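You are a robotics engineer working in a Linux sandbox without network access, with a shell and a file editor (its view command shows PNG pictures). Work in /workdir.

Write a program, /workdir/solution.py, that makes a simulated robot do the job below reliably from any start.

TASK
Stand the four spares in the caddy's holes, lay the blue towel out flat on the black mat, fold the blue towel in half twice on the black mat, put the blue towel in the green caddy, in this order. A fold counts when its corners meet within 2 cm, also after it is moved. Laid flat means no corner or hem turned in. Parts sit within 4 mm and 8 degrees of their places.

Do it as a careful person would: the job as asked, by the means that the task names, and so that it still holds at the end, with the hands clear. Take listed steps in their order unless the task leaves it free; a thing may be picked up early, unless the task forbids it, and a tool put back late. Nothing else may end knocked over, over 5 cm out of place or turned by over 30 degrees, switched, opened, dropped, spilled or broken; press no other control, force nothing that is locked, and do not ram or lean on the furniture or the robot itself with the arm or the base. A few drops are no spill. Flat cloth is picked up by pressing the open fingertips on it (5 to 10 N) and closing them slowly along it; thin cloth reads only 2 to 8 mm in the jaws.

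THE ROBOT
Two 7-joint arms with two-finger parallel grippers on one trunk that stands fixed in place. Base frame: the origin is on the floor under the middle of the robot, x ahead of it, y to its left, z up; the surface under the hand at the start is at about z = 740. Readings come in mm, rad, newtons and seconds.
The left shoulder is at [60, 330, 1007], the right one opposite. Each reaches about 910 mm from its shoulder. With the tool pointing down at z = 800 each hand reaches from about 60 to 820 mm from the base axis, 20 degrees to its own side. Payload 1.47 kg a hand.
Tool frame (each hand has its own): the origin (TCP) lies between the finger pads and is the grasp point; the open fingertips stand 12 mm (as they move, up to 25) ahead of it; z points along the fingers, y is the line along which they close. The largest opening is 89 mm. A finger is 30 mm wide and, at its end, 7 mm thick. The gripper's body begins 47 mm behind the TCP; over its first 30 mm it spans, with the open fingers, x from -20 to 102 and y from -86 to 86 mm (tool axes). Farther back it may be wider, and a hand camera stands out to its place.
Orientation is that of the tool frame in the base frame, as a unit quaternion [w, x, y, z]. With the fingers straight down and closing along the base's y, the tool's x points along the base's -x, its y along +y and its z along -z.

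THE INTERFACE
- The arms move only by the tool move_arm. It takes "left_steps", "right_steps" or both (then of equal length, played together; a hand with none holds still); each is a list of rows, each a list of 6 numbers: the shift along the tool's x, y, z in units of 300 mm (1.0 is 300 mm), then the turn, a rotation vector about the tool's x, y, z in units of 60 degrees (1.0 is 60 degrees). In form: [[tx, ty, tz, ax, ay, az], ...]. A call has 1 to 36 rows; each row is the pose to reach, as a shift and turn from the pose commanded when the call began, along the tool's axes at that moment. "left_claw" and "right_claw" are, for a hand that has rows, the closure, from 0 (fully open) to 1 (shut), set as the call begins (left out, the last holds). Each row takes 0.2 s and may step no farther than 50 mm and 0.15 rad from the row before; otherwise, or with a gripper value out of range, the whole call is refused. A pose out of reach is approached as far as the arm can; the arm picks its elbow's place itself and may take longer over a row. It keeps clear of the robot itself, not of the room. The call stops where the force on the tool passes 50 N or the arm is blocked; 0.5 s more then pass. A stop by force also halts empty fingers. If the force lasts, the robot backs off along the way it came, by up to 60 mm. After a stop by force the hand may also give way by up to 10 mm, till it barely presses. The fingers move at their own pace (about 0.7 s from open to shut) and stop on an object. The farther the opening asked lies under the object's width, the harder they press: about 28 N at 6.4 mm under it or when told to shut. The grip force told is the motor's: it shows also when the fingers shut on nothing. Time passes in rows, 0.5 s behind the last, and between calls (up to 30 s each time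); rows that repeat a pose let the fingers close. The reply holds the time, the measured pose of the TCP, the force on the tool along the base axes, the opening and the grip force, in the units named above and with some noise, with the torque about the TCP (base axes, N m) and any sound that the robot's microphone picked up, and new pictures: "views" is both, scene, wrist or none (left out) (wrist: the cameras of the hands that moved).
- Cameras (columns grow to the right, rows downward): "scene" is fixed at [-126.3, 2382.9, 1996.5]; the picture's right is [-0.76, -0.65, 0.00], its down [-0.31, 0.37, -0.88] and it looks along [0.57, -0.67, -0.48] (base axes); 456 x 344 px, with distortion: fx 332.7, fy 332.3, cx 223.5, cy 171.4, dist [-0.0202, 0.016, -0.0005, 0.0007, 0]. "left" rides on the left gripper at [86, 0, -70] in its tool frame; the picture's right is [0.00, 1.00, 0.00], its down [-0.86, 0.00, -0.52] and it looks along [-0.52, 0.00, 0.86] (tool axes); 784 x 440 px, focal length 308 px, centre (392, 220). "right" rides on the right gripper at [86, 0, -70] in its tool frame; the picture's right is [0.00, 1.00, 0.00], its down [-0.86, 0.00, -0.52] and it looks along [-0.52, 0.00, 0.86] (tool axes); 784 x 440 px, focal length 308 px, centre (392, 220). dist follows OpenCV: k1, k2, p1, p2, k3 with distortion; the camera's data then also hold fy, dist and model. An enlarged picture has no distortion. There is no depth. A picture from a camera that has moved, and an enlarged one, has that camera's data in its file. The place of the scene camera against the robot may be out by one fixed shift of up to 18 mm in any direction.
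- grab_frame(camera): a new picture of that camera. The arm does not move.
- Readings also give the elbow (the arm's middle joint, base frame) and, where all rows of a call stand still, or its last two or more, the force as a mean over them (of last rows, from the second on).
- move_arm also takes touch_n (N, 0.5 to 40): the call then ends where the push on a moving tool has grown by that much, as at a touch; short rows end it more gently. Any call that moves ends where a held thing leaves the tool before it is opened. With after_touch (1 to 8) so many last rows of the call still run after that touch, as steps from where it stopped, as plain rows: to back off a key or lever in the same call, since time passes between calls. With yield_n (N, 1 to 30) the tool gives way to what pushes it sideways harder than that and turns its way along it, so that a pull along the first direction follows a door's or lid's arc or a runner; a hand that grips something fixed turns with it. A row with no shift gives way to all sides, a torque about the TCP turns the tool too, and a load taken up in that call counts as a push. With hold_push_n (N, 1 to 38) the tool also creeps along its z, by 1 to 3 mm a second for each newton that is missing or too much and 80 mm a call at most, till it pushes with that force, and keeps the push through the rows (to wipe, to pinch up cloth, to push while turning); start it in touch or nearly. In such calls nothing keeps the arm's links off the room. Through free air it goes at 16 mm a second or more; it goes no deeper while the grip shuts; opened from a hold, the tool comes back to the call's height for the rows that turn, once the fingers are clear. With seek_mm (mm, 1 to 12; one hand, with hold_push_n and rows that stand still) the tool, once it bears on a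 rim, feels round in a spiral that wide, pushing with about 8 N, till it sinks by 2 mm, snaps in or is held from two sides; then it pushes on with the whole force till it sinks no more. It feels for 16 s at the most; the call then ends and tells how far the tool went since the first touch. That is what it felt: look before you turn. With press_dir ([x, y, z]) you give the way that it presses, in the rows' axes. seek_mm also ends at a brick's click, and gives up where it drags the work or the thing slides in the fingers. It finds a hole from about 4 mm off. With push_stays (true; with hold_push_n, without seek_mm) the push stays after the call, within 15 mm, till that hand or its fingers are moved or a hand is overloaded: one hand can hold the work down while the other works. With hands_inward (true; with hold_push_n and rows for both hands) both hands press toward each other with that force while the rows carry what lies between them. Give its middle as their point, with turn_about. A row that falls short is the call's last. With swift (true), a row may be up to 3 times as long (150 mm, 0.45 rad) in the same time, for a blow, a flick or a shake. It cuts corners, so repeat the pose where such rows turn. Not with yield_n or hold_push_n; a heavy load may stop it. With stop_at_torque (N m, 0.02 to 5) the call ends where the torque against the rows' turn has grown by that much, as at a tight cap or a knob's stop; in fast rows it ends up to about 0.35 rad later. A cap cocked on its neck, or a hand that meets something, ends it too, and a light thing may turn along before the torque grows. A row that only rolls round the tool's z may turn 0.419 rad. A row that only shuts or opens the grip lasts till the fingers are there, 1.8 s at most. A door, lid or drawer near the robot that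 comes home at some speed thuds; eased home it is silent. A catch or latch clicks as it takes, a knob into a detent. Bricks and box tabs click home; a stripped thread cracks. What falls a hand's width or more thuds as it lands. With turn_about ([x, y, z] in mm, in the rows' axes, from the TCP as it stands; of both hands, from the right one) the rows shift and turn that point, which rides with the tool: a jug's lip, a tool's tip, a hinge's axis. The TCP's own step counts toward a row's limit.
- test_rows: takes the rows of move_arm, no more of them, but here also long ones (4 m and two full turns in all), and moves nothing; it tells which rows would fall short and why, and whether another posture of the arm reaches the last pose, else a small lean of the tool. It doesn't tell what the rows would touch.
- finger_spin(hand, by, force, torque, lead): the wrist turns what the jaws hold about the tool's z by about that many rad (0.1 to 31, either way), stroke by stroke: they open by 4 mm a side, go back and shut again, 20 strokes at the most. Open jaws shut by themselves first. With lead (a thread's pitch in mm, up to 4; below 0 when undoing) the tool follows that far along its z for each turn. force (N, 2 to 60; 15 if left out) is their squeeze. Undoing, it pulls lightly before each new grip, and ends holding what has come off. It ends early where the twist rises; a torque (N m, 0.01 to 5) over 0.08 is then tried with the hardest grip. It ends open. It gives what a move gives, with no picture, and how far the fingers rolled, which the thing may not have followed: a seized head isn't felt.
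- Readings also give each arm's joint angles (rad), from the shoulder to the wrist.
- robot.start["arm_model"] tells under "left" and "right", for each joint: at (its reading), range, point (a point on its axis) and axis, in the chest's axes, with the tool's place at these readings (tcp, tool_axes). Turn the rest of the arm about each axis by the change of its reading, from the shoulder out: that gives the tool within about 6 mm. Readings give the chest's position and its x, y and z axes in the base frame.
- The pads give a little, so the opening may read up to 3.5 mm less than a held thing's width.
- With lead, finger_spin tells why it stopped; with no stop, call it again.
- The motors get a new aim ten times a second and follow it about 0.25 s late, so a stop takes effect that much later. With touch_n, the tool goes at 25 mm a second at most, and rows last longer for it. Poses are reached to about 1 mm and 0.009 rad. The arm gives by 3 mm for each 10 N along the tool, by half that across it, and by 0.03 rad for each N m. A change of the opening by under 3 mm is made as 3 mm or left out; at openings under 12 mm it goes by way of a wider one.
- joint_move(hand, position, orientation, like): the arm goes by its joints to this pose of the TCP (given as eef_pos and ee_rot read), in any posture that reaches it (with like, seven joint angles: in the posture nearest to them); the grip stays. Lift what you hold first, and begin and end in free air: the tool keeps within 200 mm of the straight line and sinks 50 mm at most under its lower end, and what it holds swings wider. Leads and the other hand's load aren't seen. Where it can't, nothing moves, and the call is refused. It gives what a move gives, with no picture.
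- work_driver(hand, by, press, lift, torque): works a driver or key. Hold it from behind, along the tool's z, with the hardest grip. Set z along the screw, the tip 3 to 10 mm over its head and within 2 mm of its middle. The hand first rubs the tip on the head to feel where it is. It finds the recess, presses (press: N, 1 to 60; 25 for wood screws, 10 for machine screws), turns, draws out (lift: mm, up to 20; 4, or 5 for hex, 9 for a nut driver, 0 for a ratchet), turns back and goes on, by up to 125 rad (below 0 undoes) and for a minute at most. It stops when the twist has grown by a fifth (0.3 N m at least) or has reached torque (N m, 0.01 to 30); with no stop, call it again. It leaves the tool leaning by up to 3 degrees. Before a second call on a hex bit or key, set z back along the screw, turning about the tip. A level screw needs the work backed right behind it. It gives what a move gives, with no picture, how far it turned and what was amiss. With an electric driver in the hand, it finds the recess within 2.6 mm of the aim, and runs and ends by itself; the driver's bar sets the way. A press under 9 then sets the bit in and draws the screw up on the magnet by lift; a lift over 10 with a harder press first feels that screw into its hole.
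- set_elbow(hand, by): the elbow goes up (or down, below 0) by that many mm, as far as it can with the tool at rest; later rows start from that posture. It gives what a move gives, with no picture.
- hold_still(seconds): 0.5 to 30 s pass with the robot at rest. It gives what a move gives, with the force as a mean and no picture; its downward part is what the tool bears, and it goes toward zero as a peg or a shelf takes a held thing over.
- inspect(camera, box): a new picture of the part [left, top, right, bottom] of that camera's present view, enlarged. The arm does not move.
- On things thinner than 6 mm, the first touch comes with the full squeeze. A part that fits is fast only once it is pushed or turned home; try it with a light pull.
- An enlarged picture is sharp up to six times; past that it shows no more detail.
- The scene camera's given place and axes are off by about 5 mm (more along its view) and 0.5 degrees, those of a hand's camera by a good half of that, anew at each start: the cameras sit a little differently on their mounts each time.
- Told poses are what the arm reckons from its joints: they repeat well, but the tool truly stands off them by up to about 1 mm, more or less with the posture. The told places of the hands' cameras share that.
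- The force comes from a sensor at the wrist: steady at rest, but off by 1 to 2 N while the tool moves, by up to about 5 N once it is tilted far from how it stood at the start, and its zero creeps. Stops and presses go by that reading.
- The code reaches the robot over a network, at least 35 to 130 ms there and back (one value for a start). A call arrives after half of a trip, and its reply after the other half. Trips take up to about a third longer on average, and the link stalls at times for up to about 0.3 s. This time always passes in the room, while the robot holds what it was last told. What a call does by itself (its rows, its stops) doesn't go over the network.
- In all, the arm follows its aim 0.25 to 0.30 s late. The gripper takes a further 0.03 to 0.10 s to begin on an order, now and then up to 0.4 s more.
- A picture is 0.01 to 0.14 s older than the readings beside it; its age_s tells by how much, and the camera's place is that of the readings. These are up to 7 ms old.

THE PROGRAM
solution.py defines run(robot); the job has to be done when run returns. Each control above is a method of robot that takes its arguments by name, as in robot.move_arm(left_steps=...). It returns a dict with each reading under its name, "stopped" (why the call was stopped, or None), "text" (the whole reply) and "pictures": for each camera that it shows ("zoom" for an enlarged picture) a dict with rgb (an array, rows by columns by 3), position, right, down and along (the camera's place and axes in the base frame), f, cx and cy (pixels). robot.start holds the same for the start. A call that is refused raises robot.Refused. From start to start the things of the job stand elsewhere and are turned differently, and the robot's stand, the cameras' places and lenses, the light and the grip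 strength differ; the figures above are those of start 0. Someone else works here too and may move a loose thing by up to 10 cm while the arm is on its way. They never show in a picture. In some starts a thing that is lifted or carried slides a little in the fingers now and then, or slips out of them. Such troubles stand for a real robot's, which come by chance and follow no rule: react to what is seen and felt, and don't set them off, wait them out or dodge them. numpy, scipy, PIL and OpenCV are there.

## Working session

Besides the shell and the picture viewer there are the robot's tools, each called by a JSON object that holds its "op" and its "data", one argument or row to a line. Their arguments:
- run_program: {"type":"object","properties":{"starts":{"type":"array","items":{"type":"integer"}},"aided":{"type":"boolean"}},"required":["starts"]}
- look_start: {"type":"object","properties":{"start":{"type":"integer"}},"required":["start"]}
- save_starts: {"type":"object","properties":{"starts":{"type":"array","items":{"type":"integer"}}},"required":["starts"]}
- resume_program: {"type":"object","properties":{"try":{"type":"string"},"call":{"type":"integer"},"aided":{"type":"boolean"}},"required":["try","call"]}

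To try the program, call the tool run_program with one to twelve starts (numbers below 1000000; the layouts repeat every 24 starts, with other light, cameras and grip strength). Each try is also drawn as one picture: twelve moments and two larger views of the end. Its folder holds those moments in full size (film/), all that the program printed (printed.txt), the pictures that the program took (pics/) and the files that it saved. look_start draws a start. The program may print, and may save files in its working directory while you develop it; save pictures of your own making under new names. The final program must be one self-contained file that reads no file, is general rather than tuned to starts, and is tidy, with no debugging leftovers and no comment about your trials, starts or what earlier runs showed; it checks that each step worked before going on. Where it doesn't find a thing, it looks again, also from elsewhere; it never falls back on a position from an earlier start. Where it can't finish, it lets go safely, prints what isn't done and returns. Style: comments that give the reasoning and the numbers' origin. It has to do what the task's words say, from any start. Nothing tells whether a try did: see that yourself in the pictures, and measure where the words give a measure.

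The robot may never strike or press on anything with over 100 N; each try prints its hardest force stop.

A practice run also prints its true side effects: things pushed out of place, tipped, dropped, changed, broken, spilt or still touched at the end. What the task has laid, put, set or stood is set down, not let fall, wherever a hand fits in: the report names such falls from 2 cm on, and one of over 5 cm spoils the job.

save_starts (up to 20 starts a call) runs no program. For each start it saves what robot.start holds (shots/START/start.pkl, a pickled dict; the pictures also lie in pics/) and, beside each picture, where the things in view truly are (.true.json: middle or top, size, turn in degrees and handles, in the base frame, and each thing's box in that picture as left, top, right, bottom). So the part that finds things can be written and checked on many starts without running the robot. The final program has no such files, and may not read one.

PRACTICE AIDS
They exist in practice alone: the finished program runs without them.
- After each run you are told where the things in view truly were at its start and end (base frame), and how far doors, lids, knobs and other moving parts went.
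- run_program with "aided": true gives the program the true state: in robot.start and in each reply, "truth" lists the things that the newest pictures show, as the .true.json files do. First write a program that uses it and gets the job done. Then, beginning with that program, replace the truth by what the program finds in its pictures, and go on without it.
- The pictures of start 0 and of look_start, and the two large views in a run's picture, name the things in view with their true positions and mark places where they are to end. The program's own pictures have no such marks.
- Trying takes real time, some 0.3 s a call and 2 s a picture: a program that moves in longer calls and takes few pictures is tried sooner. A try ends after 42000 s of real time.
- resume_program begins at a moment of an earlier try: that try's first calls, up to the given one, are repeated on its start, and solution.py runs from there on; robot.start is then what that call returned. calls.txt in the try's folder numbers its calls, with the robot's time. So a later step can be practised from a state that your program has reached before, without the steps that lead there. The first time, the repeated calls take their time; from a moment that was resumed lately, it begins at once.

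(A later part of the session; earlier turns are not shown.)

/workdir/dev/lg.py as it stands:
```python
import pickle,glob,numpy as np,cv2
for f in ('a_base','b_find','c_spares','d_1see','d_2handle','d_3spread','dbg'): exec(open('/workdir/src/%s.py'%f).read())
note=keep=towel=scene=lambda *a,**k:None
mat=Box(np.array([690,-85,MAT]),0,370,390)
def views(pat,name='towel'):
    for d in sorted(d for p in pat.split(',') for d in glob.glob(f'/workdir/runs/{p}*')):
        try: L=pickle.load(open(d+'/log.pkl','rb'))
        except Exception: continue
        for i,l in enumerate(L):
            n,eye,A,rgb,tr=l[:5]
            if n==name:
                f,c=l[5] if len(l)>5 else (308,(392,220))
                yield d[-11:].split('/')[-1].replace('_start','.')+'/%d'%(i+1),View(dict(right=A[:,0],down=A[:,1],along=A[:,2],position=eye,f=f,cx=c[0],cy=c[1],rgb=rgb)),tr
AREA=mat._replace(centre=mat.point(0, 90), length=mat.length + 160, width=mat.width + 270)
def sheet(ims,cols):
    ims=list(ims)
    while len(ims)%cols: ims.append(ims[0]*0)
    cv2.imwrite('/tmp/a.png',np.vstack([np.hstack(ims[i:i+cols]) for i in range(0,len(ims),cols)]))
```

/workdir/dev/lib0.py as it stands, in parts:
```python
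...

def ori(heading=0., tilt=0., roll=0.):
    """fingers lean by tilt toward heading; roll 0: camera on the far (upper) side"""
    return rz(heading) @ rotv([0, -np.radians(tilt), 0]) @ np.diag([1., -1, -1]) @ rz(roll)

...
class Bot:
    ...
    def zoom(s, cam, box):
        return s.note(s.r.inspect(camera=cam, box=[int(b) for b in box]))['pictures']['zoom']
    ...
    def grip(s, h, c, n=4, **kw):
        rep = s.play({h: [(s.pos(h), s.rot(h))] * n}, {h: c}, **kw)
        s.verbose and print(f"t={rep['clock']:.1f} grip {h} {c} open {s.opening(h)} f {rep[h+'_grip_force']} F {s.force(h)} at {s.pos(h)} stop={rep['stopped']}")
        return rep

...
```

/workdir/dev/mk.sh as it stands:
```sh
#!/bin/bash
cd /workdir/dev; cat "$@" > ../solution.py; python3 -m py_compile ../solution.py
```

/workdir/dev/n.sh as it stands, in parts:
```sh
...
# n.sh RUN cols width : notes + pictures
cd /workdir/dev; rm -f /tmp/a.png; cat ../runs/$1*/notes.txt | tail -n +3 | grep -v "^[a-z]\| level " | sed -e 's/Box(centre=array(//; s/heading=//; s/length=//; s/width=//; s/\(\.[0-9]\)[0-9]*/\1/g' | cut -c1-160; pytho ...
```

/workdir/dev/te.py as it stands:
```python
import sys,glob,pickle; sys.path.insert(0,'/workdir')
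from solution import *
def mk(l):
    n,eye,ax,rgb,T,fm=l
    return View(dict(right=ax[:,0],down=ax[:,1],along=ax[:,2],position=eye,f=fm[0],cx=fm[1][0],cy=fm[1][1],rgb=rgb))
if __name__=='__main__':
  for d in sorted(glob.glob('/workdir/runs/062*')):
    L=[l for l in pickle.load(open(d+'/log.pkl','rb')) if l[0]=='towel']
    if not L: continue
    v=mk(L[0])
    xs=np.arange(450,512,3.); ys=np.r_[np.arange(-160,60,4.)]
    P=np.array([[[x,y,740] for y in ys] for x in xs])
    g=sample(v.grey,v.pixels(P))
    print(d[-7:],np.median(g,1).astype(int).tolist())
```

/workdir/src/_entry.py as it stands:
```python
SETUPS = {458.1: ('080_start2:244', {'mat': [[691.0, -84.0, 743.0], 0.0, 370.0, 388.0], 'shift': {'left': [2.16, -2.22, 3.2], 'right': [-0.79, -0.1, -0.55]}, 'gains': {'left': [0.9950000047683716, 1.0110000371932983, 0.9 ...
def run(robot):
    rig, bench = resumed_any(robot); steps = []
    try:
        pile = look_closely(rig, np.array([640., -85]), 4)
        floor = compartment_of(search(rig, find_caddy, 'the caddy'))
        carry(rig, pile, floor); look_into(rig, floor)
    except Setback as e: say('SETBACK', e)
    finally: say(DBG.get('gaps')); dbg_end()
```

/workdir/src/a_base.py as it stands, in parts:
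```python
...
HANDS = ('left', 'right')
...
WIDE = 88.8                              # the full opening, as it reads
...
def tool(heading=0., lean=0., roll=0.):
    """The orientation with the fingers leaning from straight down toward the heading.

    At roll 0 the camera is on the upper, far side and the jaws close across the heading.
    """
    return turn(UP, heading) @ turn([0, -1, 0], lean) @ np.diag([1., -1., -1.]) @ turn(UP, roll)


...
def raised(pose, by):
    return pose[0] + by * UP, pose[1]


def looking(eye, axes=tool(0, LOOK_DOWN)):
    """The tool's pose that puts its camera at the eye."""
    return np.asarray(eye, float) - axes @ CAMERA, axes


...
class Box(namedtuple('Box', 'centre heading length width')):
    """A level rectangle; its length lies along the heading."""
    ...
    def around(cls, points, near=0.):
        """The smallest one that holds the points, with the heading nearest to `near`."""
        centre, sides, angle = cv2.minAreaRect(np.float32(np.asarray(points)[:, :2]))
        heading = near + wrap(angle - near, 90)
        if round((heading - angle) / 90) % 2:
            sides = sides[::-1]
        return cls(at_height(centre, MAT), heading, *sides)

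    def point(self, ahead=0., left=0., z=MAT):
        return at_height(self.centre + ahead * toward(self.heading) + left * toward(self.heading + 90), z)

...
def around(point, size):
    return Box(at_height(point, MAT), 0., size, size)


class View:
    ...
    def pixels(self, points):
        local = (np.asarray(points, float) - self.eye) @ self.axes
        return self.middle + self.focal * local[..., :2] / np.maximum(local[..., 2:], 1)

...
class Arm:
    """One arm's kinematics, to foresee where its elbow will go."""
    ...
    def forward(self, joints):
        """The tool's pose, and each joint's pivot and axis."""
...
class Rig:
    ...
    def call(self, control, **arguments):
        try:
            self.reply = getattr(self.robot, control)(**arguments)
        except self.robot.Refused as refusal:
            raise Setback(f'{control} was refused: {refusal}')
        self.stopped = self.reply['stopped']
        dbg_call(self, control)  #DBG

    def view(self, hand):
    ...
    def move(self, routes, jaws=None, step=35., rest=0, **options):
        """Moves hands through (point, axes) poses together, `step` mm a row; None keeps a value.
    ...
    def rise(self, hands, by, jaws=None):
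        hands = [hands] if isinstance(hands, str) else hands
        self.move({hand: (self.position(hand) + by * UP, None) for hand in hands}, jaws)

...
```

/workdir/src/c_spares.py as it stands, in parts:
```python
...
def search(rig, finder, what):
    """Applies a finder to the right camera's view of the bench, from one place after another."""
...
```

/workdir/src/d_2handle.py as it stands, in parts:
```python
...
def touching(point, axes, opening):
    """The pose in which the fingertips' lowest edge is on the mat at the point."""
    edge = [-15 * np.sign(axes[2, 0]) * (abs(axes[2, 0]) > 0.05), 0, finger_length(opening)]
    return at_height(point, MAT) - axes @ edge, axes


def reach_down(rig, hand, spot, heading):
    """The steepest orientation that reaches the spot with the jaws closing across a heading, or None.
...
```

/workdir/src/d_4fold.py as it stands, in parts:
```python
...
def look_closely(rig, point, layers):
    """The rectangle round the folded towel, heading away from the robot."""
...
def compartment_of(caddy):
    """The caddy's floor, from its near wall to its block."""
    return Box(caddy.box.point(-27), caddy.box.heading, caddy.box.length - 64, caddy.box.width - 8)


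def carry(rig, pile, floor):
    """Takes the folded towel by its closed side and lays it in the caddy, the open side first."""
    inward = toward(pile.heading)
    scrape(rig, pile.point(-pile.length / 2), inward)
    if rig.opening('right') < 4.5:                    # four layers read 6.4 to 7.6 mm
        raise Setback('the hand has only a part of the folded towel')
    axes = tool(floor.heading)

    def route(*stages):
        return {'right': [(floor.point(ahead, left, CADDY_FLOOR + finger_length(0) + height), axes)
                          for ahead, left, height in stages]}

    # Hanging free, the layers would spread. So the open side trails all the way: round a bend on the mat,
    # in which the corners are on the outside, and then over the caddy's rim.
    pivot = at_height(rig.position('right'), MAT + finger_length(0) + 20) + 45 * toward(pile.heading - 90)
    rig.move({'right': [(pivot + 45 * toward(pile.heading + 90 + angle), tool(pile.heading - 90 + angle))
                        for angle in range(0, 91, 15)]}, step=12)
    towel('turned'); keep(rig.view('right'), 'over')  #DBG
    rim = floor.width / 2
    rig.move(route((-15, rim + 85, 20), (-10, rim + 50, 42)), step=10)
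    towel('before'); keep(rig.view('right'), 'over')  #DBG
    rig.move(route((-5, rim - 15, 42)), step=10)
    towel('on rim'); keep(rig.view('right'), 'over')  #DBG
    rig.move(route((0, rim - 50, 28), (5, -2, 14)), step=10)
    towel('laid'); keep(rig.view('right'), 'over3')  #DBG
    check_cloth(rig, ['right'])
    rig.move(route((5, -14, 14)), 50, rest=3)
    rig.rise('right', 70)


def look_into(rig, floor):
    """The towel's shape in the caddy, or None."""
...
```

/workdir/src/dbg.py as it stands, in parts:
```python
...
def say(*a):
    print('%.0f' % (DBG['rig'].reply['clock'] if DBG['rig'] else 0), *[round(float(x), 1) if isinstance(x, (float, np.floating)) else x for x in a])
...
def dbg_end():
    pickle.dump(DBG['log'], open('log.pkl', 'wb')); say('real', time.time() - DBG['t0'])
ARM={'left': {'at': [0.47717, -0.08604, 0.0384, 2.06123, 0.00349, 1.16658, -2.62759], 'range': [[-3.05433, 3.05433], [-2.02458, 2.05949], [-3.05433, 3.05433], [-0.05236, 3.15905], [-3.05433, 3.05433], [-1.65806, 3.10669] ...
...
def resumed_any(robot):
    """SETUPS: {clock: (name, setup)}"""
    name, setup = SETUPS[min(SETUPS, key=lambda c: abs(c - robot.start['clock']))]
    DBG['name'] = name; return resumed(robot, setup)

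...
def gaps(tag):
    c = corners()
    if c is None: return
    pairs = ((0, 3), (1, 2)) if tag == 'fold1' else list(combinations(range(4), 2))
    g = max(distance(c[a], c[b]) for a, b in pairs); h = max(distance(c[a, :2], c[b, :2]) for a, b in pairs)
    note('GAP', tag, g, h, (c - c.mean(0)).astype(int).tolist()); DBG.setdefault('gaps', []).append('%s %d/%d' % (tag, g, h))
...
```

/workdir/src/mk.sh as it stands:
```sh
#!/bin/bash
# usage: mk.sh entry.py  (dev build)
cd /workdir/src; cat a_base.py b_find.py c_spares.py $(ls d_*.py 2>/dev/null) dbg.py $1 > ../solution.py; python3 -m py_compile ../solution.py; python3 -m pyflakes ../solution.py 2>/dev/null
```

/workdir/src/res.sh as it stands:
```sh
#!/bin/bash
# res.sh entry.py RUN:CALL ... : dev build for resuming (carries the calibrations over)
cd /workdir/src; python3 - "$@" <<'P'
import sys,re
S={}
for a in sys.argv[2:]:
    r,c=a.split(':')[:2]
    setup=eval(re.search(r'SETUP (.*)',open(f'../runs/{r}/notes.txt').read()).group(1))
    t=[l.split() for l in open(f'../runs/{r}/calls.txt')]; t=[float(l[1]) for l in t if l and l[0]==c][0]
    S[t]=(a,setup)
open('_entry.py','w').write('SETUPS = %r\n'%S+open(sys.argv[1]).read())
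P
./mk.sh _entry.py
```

```bash
cd /workdir/runs && grep -h "SHORT" 090_start{24,26,31}/notes.txt | sed -e 's/.*approached as far as the arm can//' | cut -c1-300; echo; grep -h -A12 "^2[23][0-9] #1[34]" 090_start33/notes.txt | grep -v TOWEL | head -8| cut -c1-260; echo; grep -h "POSTURE" 090_*/notes.txt | grep -v "1100\.\|1048\." | cut -c1-200 | head -50
```

```text
: row 14 (row 14: the arm would meet the other arm; short by 18.0 mm and 0.122 rad)'])
: row 10 (row 10: the arm would meet the other arm; short by 27.0 mm and 0.052 rad)'])
: row 10 (row 10: the arm would meet the other arm; short by 8.0 mm and 0.017 rad)'])
: row 9 (row 9: the arm would meet the other arm; short by 28.0 mm and 0.052 rad)'])
: row 1 (row 1: joint 4 at its end (1 is at the shoulder); short by 9.0 mm and 0.017 rad)'])

231 #133 area 36.0 33.0 [(72, 5), (90, 2), (57, 13)] real 403.0
231 #133 line False 205.0 0
245 #141 level 42 l1.1 r1.4 l-0.8 r1.2 l-0.6 r0.6 l0.1 r-0.4 -0.5 -4.6 [575.  -69.9 771. ] [ 717.7 -166.8  769. ]
248 #143 pinch [2.4, 4.0]
254 #145 SHORT left [ 584.6   21.1 1027.2] [-0.03, 1.27, 1.98, 0.99, -1.53, 2.14, -3.06] ([(array([ 584.6,   21.1, 1027.2]), [-0.0, 1.3, 2.0, 1.0, -1.5, 2.1, -3.1]), (array([ 617.9, -114. , 1044.4]), [0.5, 0.3, -0.1, 1.5, 0.0, 1.2, 1.7])], ['left hand out of r
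254 #145 SETBACK the left hand did not reach [ 589.   56. 1113.]
256 #146 SHORT left [ 584.9   22.5 1026.9] [-0.02, 1.29, 2.01, 1.0, -1.57, 2.16, -3.06] ([(array([ 584.9,   22.5, 1026.9]), [-0.0, 1.3, 2.0, 1.0, -1.6, 2.2, -3.1]), (array([ 612.8, -113.7, 1055.8]), [0.5, 0.3, -0.1, 1.5, -0.0, 1.2, 1.8])], ['left hand out of r
256 #146 SETBACK2 the left hand did not reach [709.  29. 788.]

823 #435 POSTURE right [ 532.3  -60.  1068.7] [0.61, -0.1, 0.0, 2.04, -0.43, 0.8, 0.85] [0.46, -0.1, 0.14, 2.03, -0.4, 0.8, 0.83] [75.8, -314.0, 1304.1]
1190 #622 POSTURE right [502.3 -84.  938.7] [0.56, -0.08, 0.0, 2.38, -0.66, 0.46, 1.1] [0.4, -0.08, 0.16, 2.38, -0.64, 0.45, 1.09] [84.1, -310.9, 1303.1]
332 #191 POSTURE right [ 532.3  -60.  1068.7] [0.61, -0.1, 0.0, 2.04, -0.43, 0.8, 0.85] [0.47, -0.1, 0.13, 2.04, -0.4, 0.79, 0.83] [76.1, -314.0, 1304.2]
529 #292 POSTURE right [503.3 -84.  938.7] [0.56, -0.07, 0.0, 2.37, -0.66, 0.46, 1.1] [0.4, -0.08, 0.15, 2.38, -0.65, 0.44, 1.09] [83.0, -312.1, 1302.9]
179 #112 POSTURE left [653.4 106.  876.6] [0.36, 0.64, 0.0, 1.4, 0.0, 1.1, 2.35] [0.1, 0.68, 0.36, 1.39, -0.24, 1.12, 2.48] [279.0, 289.0, 1205.1]
710 #374 POSTURE right [504.3 -88.  938.7] [0.55, -0.08, 0.0, 2.38, -0.66, 0.45, 1.09] [0.4, -0.08, 0.15, 2.38, -0.64, 0.44, 1.08] [83.1, -311.9, 1303.0]
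200 #126 POSTURE right [ 532.3  -60.  1068.7] [0.61, -0.1, 0.0, 2.04, -0.43, 0.8, 0.85] [0.46, -0.11, 0.15, 2.04, -0.41, 0.79, 0.84] [74.9, -314.1, 1303.9]
473 #262 POSTURE right [503.3 -83.  938.7] [0.56, -0.07, 0.0, 2.37, -0.67, 0.46, 1.1] [0.43, -0.08, 0.13, 2.38, -0.65, 0.45, 1.09] [84.0, -312.0, 1302.9]
474 #258 POSTURE right [502.3 -83.  938.7] [0.56, -0.07, 0.0, 2.37, -0.67, 0.46, 1.11] [0.41, -0.08, 0.15, 2.38, -0.65, 0.46, 1.1] [84.0, -310.9, 1303.0]
186 #114 POSTURE right [ 532.3  -60.  1068.7] [0.61, -0.1, 0.0, 2.04, -0.43, 0.8, 0.85] [0.46, -0.1, 0.15, 2.04, -0.41, 0.79, 0.84] [75.9, -313.0, 1304.1]
420 #227 POSTURE right [503.3 -86.  938.7] [0.55, -0.08, 0.0, 2.38, -0.66, 0.45, 1.1] [0.42, -0.08, 0.14, 2.38, -0.64, 0.45, 1.08] [83.0, -312.1, 1303.0]
248 #150 POSTURE right [ 532.3  -60.  1068.7] [0.61, -0.1, 0.0, 2.04, -0.43, 0.8, 0.85] [0.47, -0.11, 0.14, 2.04, -0.41, 0.79, 0.84] [74.9, -314.0, 1304.0]
296 #173 POSTURE right [ 532.3  -60.  1068.7] [0.61, -0.1, 0.0, 2.04, -0.43, 0.8, 0.85] [0.49, -0.1, 0.12, 2.04, -0.41, 0.8, 0.84] [76.1, -313.8, 1303.9]
580 #314 POSTURE right [501.3 -87.  938.7] [0.55, -0.09, 0.0, 2.39, -0.66, 0.45, 1.1] [0.4, -0.09, 0.16, 2.39, -0.65, 0.45, 1.09] [81.0, -312.0, 1303.0]
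585 #318 POSTURE left [500.  -15.1 973. ] [0.66, 0.11, 0.0, 1.97, 0.0, 0.8, 1.57] [0.55, 0.11, 0.12, 1.97, -0.03, 0.8, 1.59] [128.9, 279.9, 1292.0]
133 #88 POSTURE right [ 532.3  -60.  1068.7] [0.61, -0.1, 0.0, 2.04, -0.43, 0.8, 0.85] [0.46, -0.11, 0.15, 2.04, -0.41, 0.79, 0.84] [75.0, -313.9, 1303.8]
272 #157 POSTURE right [ 532.3  -60.  1068.7] [0.61, -0.1, 0.0, 2.04, -0.43, 0.8, 0.85] [0.47, -0.1, 0.14, 2.04, -0.41, 0.79, 0.84] [74.8, -314.0, 1304.1]
281 #161 POSTURE left [726.   64.9 876.6] [0.38, 1.21, 0.0, 0.4, -0.0, 1.52, 1.29] [0.36, 1.49, 2.99, 0.25, -2.99, 1.9, 1.32] [326.1, 219.7, 1083.0]
454 #238 POSTURE right [ 532.3  -60.  1068.7] [0.61, -0.1, 0.0, 2.04, -0.43, 0.8, 0.85] [0.48, -0.11, 0.13, 2.04, -0.41, 0.79, 0.84] [75.0, -313.9, 1304.1]
501 #261 POSTURE right [ 532.3  -60.  1068.7] [0.61, -0.1, 0.0, 2.04, -0.43, 0.8, 0.85] [0.49, -0.1, 0.12, 2.04, -0.41, 0.8, 0.84] [76.1, -314.0, 1304.1]
795 #402 POSTURE right [501.3 -86.  938.7] [0.55, -0.08, 0.0, 2.38, -0.66, 0.46, 1.1] [0.42, -0.08, 0.14, 2.39, -0.64, 0.45, 1.08] [82.1, -312.0, 1303.1]
150 #99 POSTURE right [ 532.3  -60.  1068.7] [0.61, -0.1, 0.0, 2.04, -0.43, 0.8, 0.85] [0.49, -0.11, 0.12, 2.04, -0.41, 0.79, 0.84] [75.0, -314.9, 1304.1]
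310 #181 POSTURE right [ 532.3  -60.  1068.7] [0.61, -0.1, 0.0, 2.04, -0.43, 0.8, 0.85] [0.48, -0.11, 0.12, 2.04, -0.4, 0.79, 0.83] [75.1, -315.1, 1304.0]
658 #350 POSTURE right [504.3 -85.  938.7] [0.55, -0.07, 0.0, 2.37, -0.66, 0.45, 1.1] [0.4, -0.08, 0.15, 2.38, -0.65, 0.45, 1.09] [84.0, -311.1, 1302.8]
589 #311 POSTURE right [505.3 -88.  938.7] [0.54, -0.08, 0.0, 2.38, -0.66, 0.45, 1.09] [0.41, -0.08, 0.14, 2.38, -0.65, 0.44, 1.09] [83.0, -312.0, 1303.1]
314 #179 POSTURE right [ 532.3  -60.  1068.7] [0.61, -0.1, 0.0, 2.04, -0.43, 0.8, 0.85] [0.47, -0.11, 0.14, 2.04, -0.41, 0.78, 0.84] [75.0, -313.8, 1304.1]
346 #198 POSTURE right [ 532.3  -60.  1068.7] [0.61, -0.1, 0.0, 2.04, -0.43, 0.8, 0.85] [0.49, -0.11, 0.12, 2.04, -0.41, 0.79, 0.84] [75.0, -315.0, 1303.8]
579 #313 POSTURE right [502.3 -86.  938.7] [0.55, -0.08, 0.0, 2.38, -0.66, 0.45, 1.1] [0.42, -0.09, 0.13, 2.39, -0.65, 0.45, 1.09] [82.1, -313.1, 1303.2]
```

```bash
cd /workdir/dev && grep -H "GAP\| box" ../runs/090_*/notes.txt | sed -e 's/.*start//; s/.notes.txt:[0-9]* / /; s/Box(centre=array(//; s/heading=//; s/length=//; s/width=//; s/\(\.[0-9]\)[0-9]*/\1/g' | paste - - | sed -e 's/\t[0-9]* #[0-9]* GAP//' | cut -c1-170; python3 cz.py 090_ '^close' 6 320 100
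```

```text
24 #624 box [586.1, -83.7, 743. ]), -0.3, 244.9, 180.6) 94.6 fold1 7.9 6.0 [[-119, 1, -10], [117, 0, 13], [123, 0, 13], [-120, -3, -16]]
24 #639 box [639. , -82.6, 743. ]), -1.8, 134.0, 181.8) 92.5 fold2 22.7 16.1 [[-3, -2, 8], [8, 2, -8], [1, 4, -8], [-5, -5, 8]]
24 #677 box [ 654.3, -370.8,  743. ]), 91.1, 127.9, 188.0) in 29.3 22.4 [[-2, -8, -7], [6, 9, 7], [-4, 10, 9], [0, -11, -9]]
25 #294 box [587.8, -82.5, 743. ]), -0.8, 247.6, 182.9) 92.9 fold1 15.3 8.1 [[122, 1, 21], [-122, 3, -12], [-121, 1, -18], [121, -6, 8]]
25 #309 box [642.8, -82.4, 743. ]), -1.8, 130.4, 182.9) 96.0 fold2 19.0 8.6 [[-2, 4, 1], [3, 0, 4], [2, -2, 6], [-3, -1, -11]]
25 #347 box [ 651.8, -394.4,  743. ]), 90.0, 121.5, 179.8) in 13.6 6.1 [[-3, -1, 0], [1, 2, 2], [-1, -1, 4], [2, 0, -8]]
26 #376 box [585.7, -89. , 743. ]), -1.7, 246.8, 182.1) 92.7 fold1 11.4 4.2 [[-125, 2, -9], [122, -1, 18], [125, -1, 7], [-122, 0, -16]]
26 #405 box [642.5, -90.6, 743. ]), -1.4, 129.2, 184.3) 95.8 fold2 12.2 10.6 [[4, -3, 0], [-3, 4, 1], [0, 4, -4], [-1, -5, 3]]
26 #443 box [ 651.9, -395.5,  743. ]), 89.1, 121.6, 177.5) in 10.8 10.0 [[1, 3, 0], [-1, 0, 0], [0, 1, -3], [1, -6, 3]]
27 #264 box [582.5, -82.3, 743. ]), -1.0, 246.1, 183.3) 94.1 fold1 11.0 7.8 [[-126, 2, -10], [120, -1, 17], [126, 0, 8], [-120, -2, -16]]
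27 #279 box [639.2, -83. , 743. ]), -0.6, 127.0, 181.3) 95.6 fold2 19.3 12.1 [[0, 0, 0], [-1, 3, -1], [2, 4, -7], [-2, -7, 8]]
27 #314 box [ 651. , -392.2,  743. ]), 87.0, 121.5, 174.1) in 20.5 9.9 [[0, 0, 0], [-2, 0, -2], [-1, 3, -7], [5, -3, 10]]
28 #260 box [582.4, -82.3, 743. ]), -0.8, 246.9, 183.8) 93.4 fold1 8.7 7.1 [[123, 2, 17], [-122, 3, -11], [-122, 0, -18], [122, -4, 12]]
28 #275 box [637. , -81.1, 743. ]), 0.2, 128.3, 182.1) 95.7 fold2 10.4 6.7 [[1, 3, -2], [0, 1, 0], [-1, -2, 5], [0, -2, -4]]
28 #310 box [ 652.5, -391.3,  743. ]), 87.3, 123.6, 174.2) in 16.3 12.1 [[-1, 4, -3], [0, -4, 2], [-2, -5, 5], [3, 5, -5]]
29 #229 box [580.7, -86. , 743. ]), -1.2, 247.4, 182.8) 92.7 fold1 16.1 5.8 [[125, 2, 14], [-125, 1, -5], [-122, -3, -20], [121, -1, 11]]
29 #251 box [637.2, -87.2, 743. ]), -0.8, 127.7, 183.0) 96.0 fold2 17.9 12.2 [[3, 4, -3], [-1, 0, 1], [-3, -5, 8], [0, 1, -7]]
29 #287 box [ 646.2, -394.4,  743. ]), 88.9, 122.1, 178.3) in 14.6 12.2 [[-6, 0, -2], [2, -3, -1], [5, -1, 6], [-2, 5, -3]]
30 #316 box [585.2, -86.9, 743. ]), -0.1, 247.4, 182.2) 94.5 fold1 9.1 8.6 [[-124, 1, -13], [120, 0, 14], [122, 2, 14], [-117, -3, -16]]
30 #331 box [640.1, -86.9, 743. ]), 1.6, 127.4, 185.9) 94.3 fold2 19.1 13.0 [[0, -1, 6], [0, 2, -6], [3, 4, -7], [-3, -6, 6]]
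30 #369 box [ 646.6, -376.6,  743. ]), 83.2, 127.5, 175.3) in 23.9 12.2 [[-3, 3, -4], [-2, 4, -6], [5, 0, 16], [0, -7, -6]]
31 #404 box [581.7, -85.6, 743. ]), -1.0, 262.7, 183.1) 93.9 fold1 26.6 21.9 [[131, 1, 12], [-116, 5, 0], [-132, -9, -14], [116, 3, 1]]
31 #419 box [639.6, -88.4, 743. ]), -0.7, 131.6, 183.2) 95.0 fold2 23.4 20.1 [[9, 2, -4], [-10, 4, 5], [0, -11, 8], [0, 4, -8]]
31 #455 box [ 643.7, -393.6,  743. ]), 90.0, 124.5, 175.0) in 23.2 20.9 [[-1, 8, -1], [-5, -12, 3], [5, -4, 5], [1, 8, -6]]
32 #352 box [589.1, -87.1, 743. ]), 0.0, 244.7, 184.2) 94.2 fold1 14.2 13.9 [[122, 0, 9], [-114, -4, -17], [-126, 3, -14], [117, 1, 21]]
32 #367 box [647.2, -81.5, 743. ]), 0.6, 138.6, 184.6) 90.7 fold2 27.3 27.3 [[1, 1, -5], [-4, -6, 9], [14, -3, -2], [-10, 8, -2]]
32 #403 box [ 655.5, -393.3,  743. ]), 85.8, 126.8, 180.7) in 25.4 25.1 [[6, 6, -6], [0, -7, 10], [1, 11, 0], [-8, -11, -4]]
34 #313 box [587.6, -92.7, 743. ]), -0.5, 254.6, 185.2) 92.7 fold1 20.9 20.2 [[127, -5, 3], [-119, -8, -2], [-130, 8, -7], [122, 5, 6]]
34 #328 box [646.4, -92. , 743. ]), -1.1, 130.1, 181.5) 96.0 fold2 19.7 18.4 [[7, -7, -2], [-10, 0, 5], [3, 4, -1], [0, 4, -2]]
34 #364 box [ 650.5, -382.1,  743. ]), 85.0, 129.6, 177.7) in 37.9 37.5 [[17, 12, 4], [-7, -15, 0], [-6, 1, -1], [-4, 1, -2]]
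35 #315 box [587.5, -86.2, 743. ]), -0.9, 249.4, 180.7) 93.8 fold1 10.4 6.7 [[-122, 0, -16], [120, -2, 8], [126, 0, 16], [-124, 2, -9]]
35 #344 box [643.2, -86.1, 743. ]), 0.0, 127.9, 181.9) 95.7 fold2 8.3 6.0 [[1, -2, 2], [-3, 0, -4], [-1, 2, 0], [3, 0, 0]]
35 #380 box [ 647.1, -399.9,  743. ]), 94.2, 121.5, 176.9) in 11.6 9.2 [[-4, 1, 2], [5, -1, -4], [0, -2, 0], [-1, 2, 1]]
24
```

View /tmp/a.png

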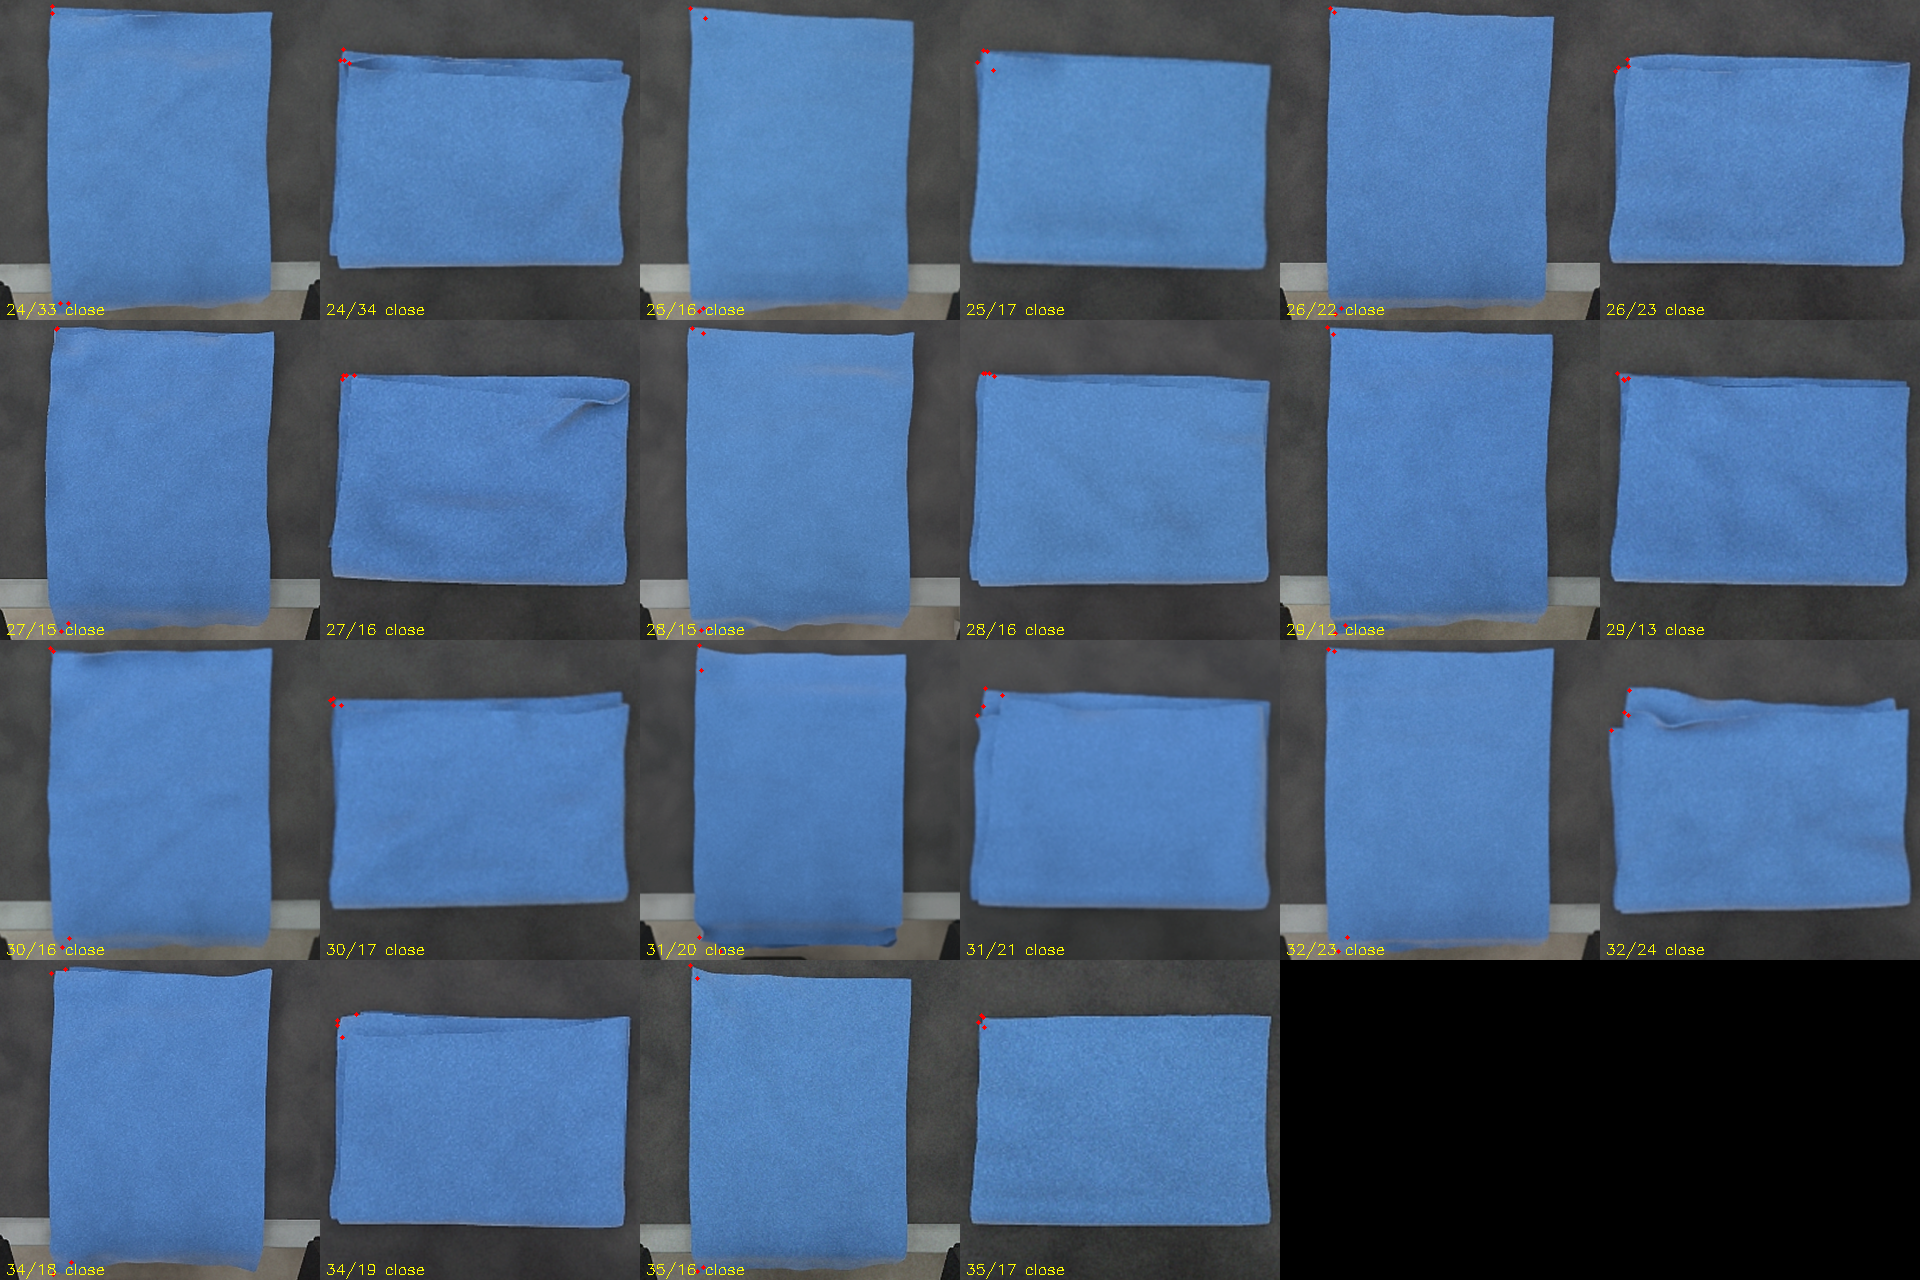

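```bash
cd /workdir/src && python3 - <<'P'
def sub(f, a, b):
    s = open(f).read(); assert s.count(a) == 1, (f, a, s.count(a)); open(f, 'w').write(s.replace(a, b))
sub('d_4fold.py', "(5, -2, 14)), step=10)", "(5, -22, 14)), step=10)")
sub('d_4fold.py', "route((5, -14, 14)), 50", "route((5, -34, 14)), 50")
P
cat > e9.py <<'P'
def pat(rig, point, heading, force, hold=0):
    axes = reach_down(rig, 'right', point, heading)
    pose = touching(point, axes, 0)
    rig.move({'right': [raised(pose, 110), raised(pose, 35)]}, 0)
    rig.move({'right': raised(pose, 2)}, step=5, touch_n=force); gaps('pressed')
    if hold: rig.call('hold_still', seconds=hold)
    rig.rise('right', 70); rig.view('right'); gaps('patted')
def side(rig, p, name):
    rig.grip('right', WIDE)
    axes = tool(20, 70); rig.move({'right': looking(p - 170 * (axes @ [-0.52, 0, 0.86]), axes)})
    v = rig.view('right'); u = v.pixels(p); zoom(rig, 'right', name, [int(u[0] - 80), int(u[1] - 60), int(u[0] + 80), int(u[1] + 60)])
def run(robot):
    rig, bench = resumed_any(robot)
    try:
        pile = look_closely(rig, np.array([640, -85]), 4)
        pat(rig, pile.point(pile.length / 2 - 14, pile.width / 2 - 16), 30, 6)
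        pat(rig, pile.point(pile.length / 2 - 22, pile.width / 2 - 22), 30, 12, 8)
        pile = look_closely(rig, np.array([640, -85]), 4)
        floor = compartment_of(search(rig, find_caddy, 'the caddy'))
        carry(rig, pile, floor)
        box = Box.around(look_into(rig, floor).outline, 90)
        pat(rig, box.point(box.length / 2 - 14, box.width / 2 - 16), 0, 6)
        look_into(rig, floor)
    except Setback as e: say('SETBACK', e)
    finally: say(DBG.get('gaps')); dbg_end()
P
./res.sh e9.py 090_start27:279 090_start30:331 090_start29:251 090_start25:309
```

```text
(no output)
```

{"op": "resume_program", "data": {
  "try": "090_start27",
  "call": 279,
  "aided": true
}}

```text
start 27: the program ran to its end; ended at 604 s after 62 calls; force stops 0; side effects: none; picture: runs/091_start27/film.png
truly, at the start (base frame, mm): grease pot middle [676.0, -16.0, 770.0], turned -111.0 degrees; oil phial middle [718.0, -226.0, 785.0], turned -101.0 degrees; plug carton middle [743.0, -152.0, 780.0], turned -83.0 degrees; tube spanner middle [608.0, -121.0, 778.0], turned -63.0 degrees; blue towel middle [727.0, 218.0, 759.0], its own corners [[699.0, 221.0, 741.0], [672.0, 152.0, 765.0], [665.0, 182.0, 772.0], [830.0, 277.0, 741.0]], 23% lying open; black mat top [690.0, -85.0, 743.0], turned -90.0 degrees; green caddy top [648.0, -405.0, 744.0], turned -90.0 degrees; green caddy middle [675.0, -405.0, 757.0], turned -90.0 degrees
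truly, at the end (base frame, mm): grease pot middle [796.0, -342.0, 771.0], turned -135.0 degrees; oil phial middle [795.0, -390.0, 786.0], turned -101.0 degrees; plug carton middle [795.0, -434.0, 781.0], turned -90.0 degrees; tube spanner middle [795.0, -475.0, 779.0], turned -93.0 degrees; blue towel middle [648.0, -407.0, 752.0], its own corners [[569.0, -344.0, 750.0], [565.0, -348.0, 750.0], [566.0, -344.0, 745.0], [575.0, -349.0, 757.0]], 22% lying open; black mat top [690.0, -85.0, 743.0], turned -90.0 degrees; green caddy top [648.0, -405.0, 744.0], turned -90.0 degrees; green caddy middle [675.0, -405.0, 757.0], turned -90.0 degrees
604 ['fold2 19/12', 'pressed 10/9', 'patted 16/11', 'pressed 10/10', 'patted 15/11', 'fold2 15/11', 'in 20/11', 'pressed 11/11', 'patted 15/10', 'in 15/10']
604 real 1460.8
```

```bash
cd /workdir/runs; grep -h "GAP\|SETB\|ELB" 091*/notes.txt
```

```text
508 #4 GAP fold2 19.3 12.1 [[0, 0, 0], [-1, 3, -1], [2, 4, -7], [-2, -7, 8]]
513 #6 GAP pressed 10.3 9.8 [[1, 0, 0], [-1, 2, 0], [2, 3, -1], [-2, -5, 1]]
515 #8 GAP patted 16.4 11.2 [[1, 0, 0], [0, 2, 0], [2, 3, -5], [-2, -6, 6]]
520 #10 GAP pressed 10.7 10.3 [[1, 0, 0], [0, 3, 0], [2, 3, -1], [-2, -6, 1]]
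530 #13 GAP patted 15.7 11.2 [[1, 0, 0], [0, 2, 0], [2, 3, -5], [-2, -6, 5]]
534 #17 GAP fold2 15.7 11.2 [[1, 0, 0], [0, 2, 0], [2, 3, -5], [-2, -6, 5]]
595 #55 GAP in 20.6 11.7 [[0, 2, 0], [-4, -1, -3], [-3, 2, -7], [7, -3, 10]]
600 #57 GAP pressed 11.6 11.2 [[0, 2, 0], [-4, -1, 0], [-3, 2, -1], [7, -2, 1]]
601 #59 GAP patted 15.8 10.3 [[0, 2, 0], [-3, -1, 0], [-2, 2, -5], [6, -2, 6]]
604 #62 GAP in 15.8 10.3 [[0, 2, 0], [-3, -1, 0], [-2, 2, -5], [6, -2, 6]]
```

```bash
cd /workdir/dev && python3 - <<'P'
import glob,re,numpy as np
for d in sorted(glob.glob('../runs/090_*')):
    L=open(d+'/notes.txt').read().split('\n')
    i=[k for k,l in enumerate(L) if 'TOWEL trailing' in l]
    if not i: continue
    T=[l for l in L[:i[0]+4] if 'TOWEL' in l][-4:]
    C=[np.array(eval(re.search(r'\[\[.*\]\]',l).group(0))) for l in T]
    o=sorted(range(4),key=lambda k:(C[0][k,0]>620,-C[0][k,1]))
    lv=[l for l in L[:i[0]] if ' level ' in l][-1]; pn=[l for l in L[:i[0]] if ' pinch ' in l][-1]
    print(d[-2:],C[0][o,:2].tolist(),(C[1]-C[0])[o,1].tolist(),lv.split('level 42')[1],pn.split('pinch')[1],C[2][o,0].tolist())
P
python3 tc.py 090_start24 '^towel' 7 270 "3:24"
```

```text
24 [[528, 98], [514, -253], [778, 90], [771, -262]] [-17, 12, -12, 19]  r1.7 l-0.7 r-0.5 l0.3 -1.2 1.2 [756.8 -83.6 770.4] [528.6 -80.3 771.4]  [2.4, 2.4] [467, 459, 703, 711]
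25 [[519, 92], [518, -259], [774, 94], [772, -257]] [-14, 13, -17, 20]  r1.0 l0.2 r-0.3 l0.3 -1.3 -0.1 [762.1 -85.7 770.6] [530.4 -85.9 771.5]  [2.5, 2.5] [454, 453, 704, 704]
26 [[519, 87], [523, -260], [772, 93], [779, -258]] [-19, 8, -18, 14]  r-0.1 l-1.2 r-0.4 l0.4 0.1 1.6 [759.7 -85.3 770.7] [532.3 -91.4 771.6]  [2.4, 2.4] [455, 455, 703, 705]
27 [[520, 93], [519, -259], [773, 90], [775, -258]] [-14, 13, -17, 14]  r-0.3 l0.4 0.0 0.1 [759.6 -81.9 771.2] [529.1 -84.6 772.3]  [2.4, 2.4] [455, 457, 702, 709]
28 [[518, 95], [517, -256], [774, 93], [771, -259]] [-13, 14, -13, 22]  r0.2 l0.6 r-0.1 l-1.1 r-0.1 l-0.4 -0.3 -0.1 [758.8 -80.7 770.8] [529.4 -83.4 771.7]  [2.3, 2.7] [458, 451, 704, 695]
29 [[508, 84], [521, -267], [763, 92], [776, -257]] [-17, 14, -14, 19]  r-0.2 l0.9 r0.1 l-0.7 r0.3 l-0.1 -0.3 -0.3 [754.5 -85.3 770.8] [523.4 -95.8 771.8]  [2.5, 2.5] [456, 449, 707, 701]
30 [[526, 95], [516, -255], [778, 89], [770, -262]] [-16, 15, -18, 9]  r-1.4 l0.2 r0.5 l0.3 0.9 0.1 [757.5 -86.3 770.3] [527.5 -83.1 772.3]  [2.3, 2.1] [455, 463, 704, 706]
31 [[525, 86], [521, -260], [773, 91], [765, -257]] [-19, 18, -14, 18]  r0.1 l0.3 -0.0 0.1 [756.5 -85.8 770.1] [527.  -90.6 771.4]  [2.4, 2.4] [466, 460, 710, 688]
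32 [[518, 91], [519, -258], [774, 89], [773, -262]] [-15, 12, -13, 19]  r0.2 l-0.1 -0.2 -0.0 [759.  -85.1 770.9] [529.2 -86.1 772.3]  [2.5, 2.9] [458, 463, 705, 711]
34 [[519, 92], [522, -260], [774, 93], [776, -261]] [-17, 13, -18, 14]  r1.2 l0.6 r-1.1 l0.5 r-0.6 l0.5 r1.3 l0.6 r1.0 l0.6 r0.4 l0.6 -1.0 -0.2 [762.3 -88.3 768.4] [531.1 -86.1 772.6]  [2.4, 2.4] [456, 466, 705, 710]
35 [[516, 88], [522, -263], [772, 95], [776, -257]] [-16, 10, -19, 16]  r-0.9 l-0.1 r0.6 l0.4 1.4 0.1 [757.8 -83.8 770.8] [528.3 -90.  772.1]  [2.4, 2.4] [457, 454, 711, 699]
21
```

View /tmp/a.png

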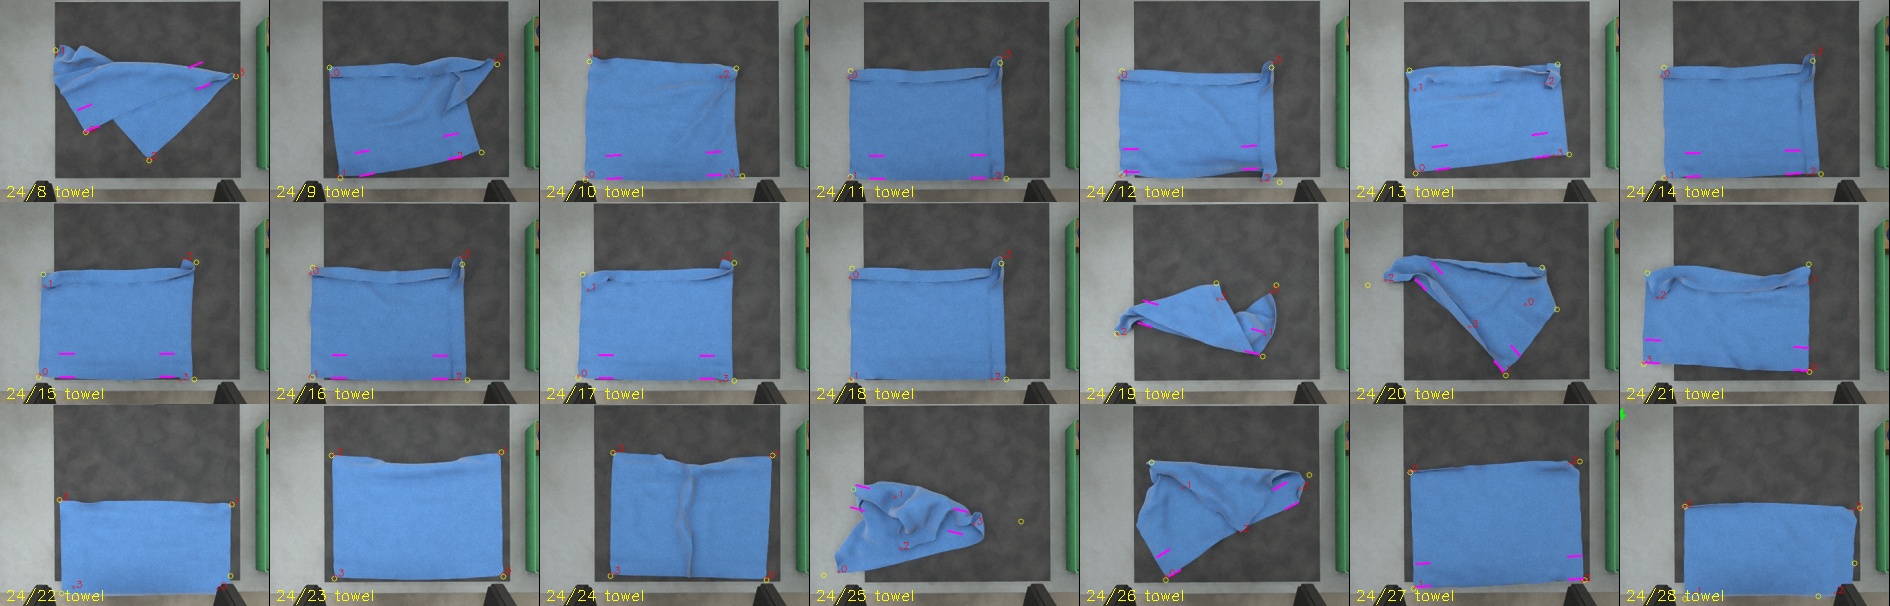

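```bash
cd /workdir/dev && cat > seq.py <<'P'
import glob,re,sys
for d in sorted(glob.glob('../runs/%s*'%sys.argv[1])):
    out=[];line=''
    for l in open(d+'/notes.txt'):
        w=l.split()[2:]
        if not w: continue
        if w[0]=='area': out.append(' %d'%float(w[1])); line='T'
        elif w[0]=='line': line=('W' if w[1]=='True' else 'h' if w[1]=='False' else 'p')+'%d'%float(w[2])
        elif w[0]=='pinch' and line: out.append(line); line=''
        elif w[0]=='lay': out.append('L')
        elif w[0]=='SETBACK' and out: out.append('!')
        elif w[0]=='GAP' and w[1] in('fold1','fold2','in'): out.append(' [%s %d/%d]'%(w[1],float(w[2]),float(w[3])))
    print(d.split('start')[-1],''.join(out))
P
python3 seq.py 090_; python3 - <<'P'
from lg import *
import re
from numpy import array
arms={h:Arm(ARM[h],np.array(ARM['chest'])) for h in HANDS}
def skel(h,j):
    p,R,piv,_=arms[h].forward(np.array(j)); P=[piv[3],piv[4],piv[6],p-40*R[:,2]]
    return np.vstack([np.linspace(a,b,8) for a,b in zip(P,P[1:])])
for d in sorted(glob.glob('/workdir/runs/0[5-9]*')):
    try: f=open(d+'/notes.txt')
    except: continue
    for l in f:
        if 'SHORT' in l and 'other arm' in l:
            t=eval(l[l.index('([(array'):])[0]
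            a,b=skel('left',t[0][1]),skel('right',t[1][1]); D=np.linalg.norm(a[:,None]-b,axis=2); print(d[-11:],int(D.min()),np.unravel_index(D.argmin(),D.shape)[0],np.unravel_index(D.argmin(),D.shape)[1],end=' | ')
P
```

```text
24  24T 29! 29h229 54h291 75W297 87W318 84! 80h289 74W319 83W318 82W318 84W320 83W320 84T 31h265 50h270 79W343L 100T! 93T 44h246 57h314 101W351L 104W353 89W354L 104T [fold1 7/6] [fold2 22/16] [in 29/22]
25  24T 30h261 57h348 47h347 46h348 89W353L 104h321 93W360L 105T [fold1 15/8] [fold2 19/8] [in 13/6]
26  24T 41h201 69! 68! 68! 68! 68T 47h363 56h297 76W295 79W317 85W354L 105W353 93W350L 104T [fold1 11/4] [fold2 12/10] [in 10/10]
27  24T 32h250 54h278 73W320 88W346L 104T [fold1 11/7] [fold2 19/12] [in 20/9]
28  24T 28h204 45h294 74h376 53h332 84W352L 104T [fold1 8/7] [fold2 10/6] [in 16/12]
29  24T 32h209 38h240 78W342L 104T [fold1 16/5] [fold2 17/12] [in 14/12]
30  24T 30h238 59h339 50h350 47h326 41h324 31h266 51h340 81W352L 104T [fold1 9/8] [fold2 19/13] [in 23/12]
31  24T 28h226 48h297 59h367! 55h348! 26h200 30h258 56h326 72h388 56h338 80W325 81W326 87W340L 104T [fold1 26/21] [fold2 23/20] [in 23/20]
32  24T 27! 27! 27! 27! 27T 37h322 40h230 77W307 87W336 90W343L 105W349 93W350L 106T [fold1 14/13] [fold2 27/27] [in 25/25]
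33  24T 32h274 36h205!
34  24T 32h271! 21h129 35h294 83W348L 104W348 91W351L 105T [fold1 20/20] [fold2 19/18] [in 37/37]
35  24T 33h249 57h309! 21h97 25h229 75h372 61h315 93W351L 104T [fold1 10/6] [fold2 8/6] [in 11/9]
090_start24 121 15 9 | 090_start26 156 18 15 | 090_start26 158 20 15 | 090_start26 168 20 15 | 090_start32 98 15 6 | 090_start32 119 13 6 | 090_start32 144 12 6 | 090_start32 119 13 6 | 
```

```bash
cd /workdir/dev && python3 cz.py 090_,091_ '^in$' 6 320 110 "0:1"
```

```text
12
```

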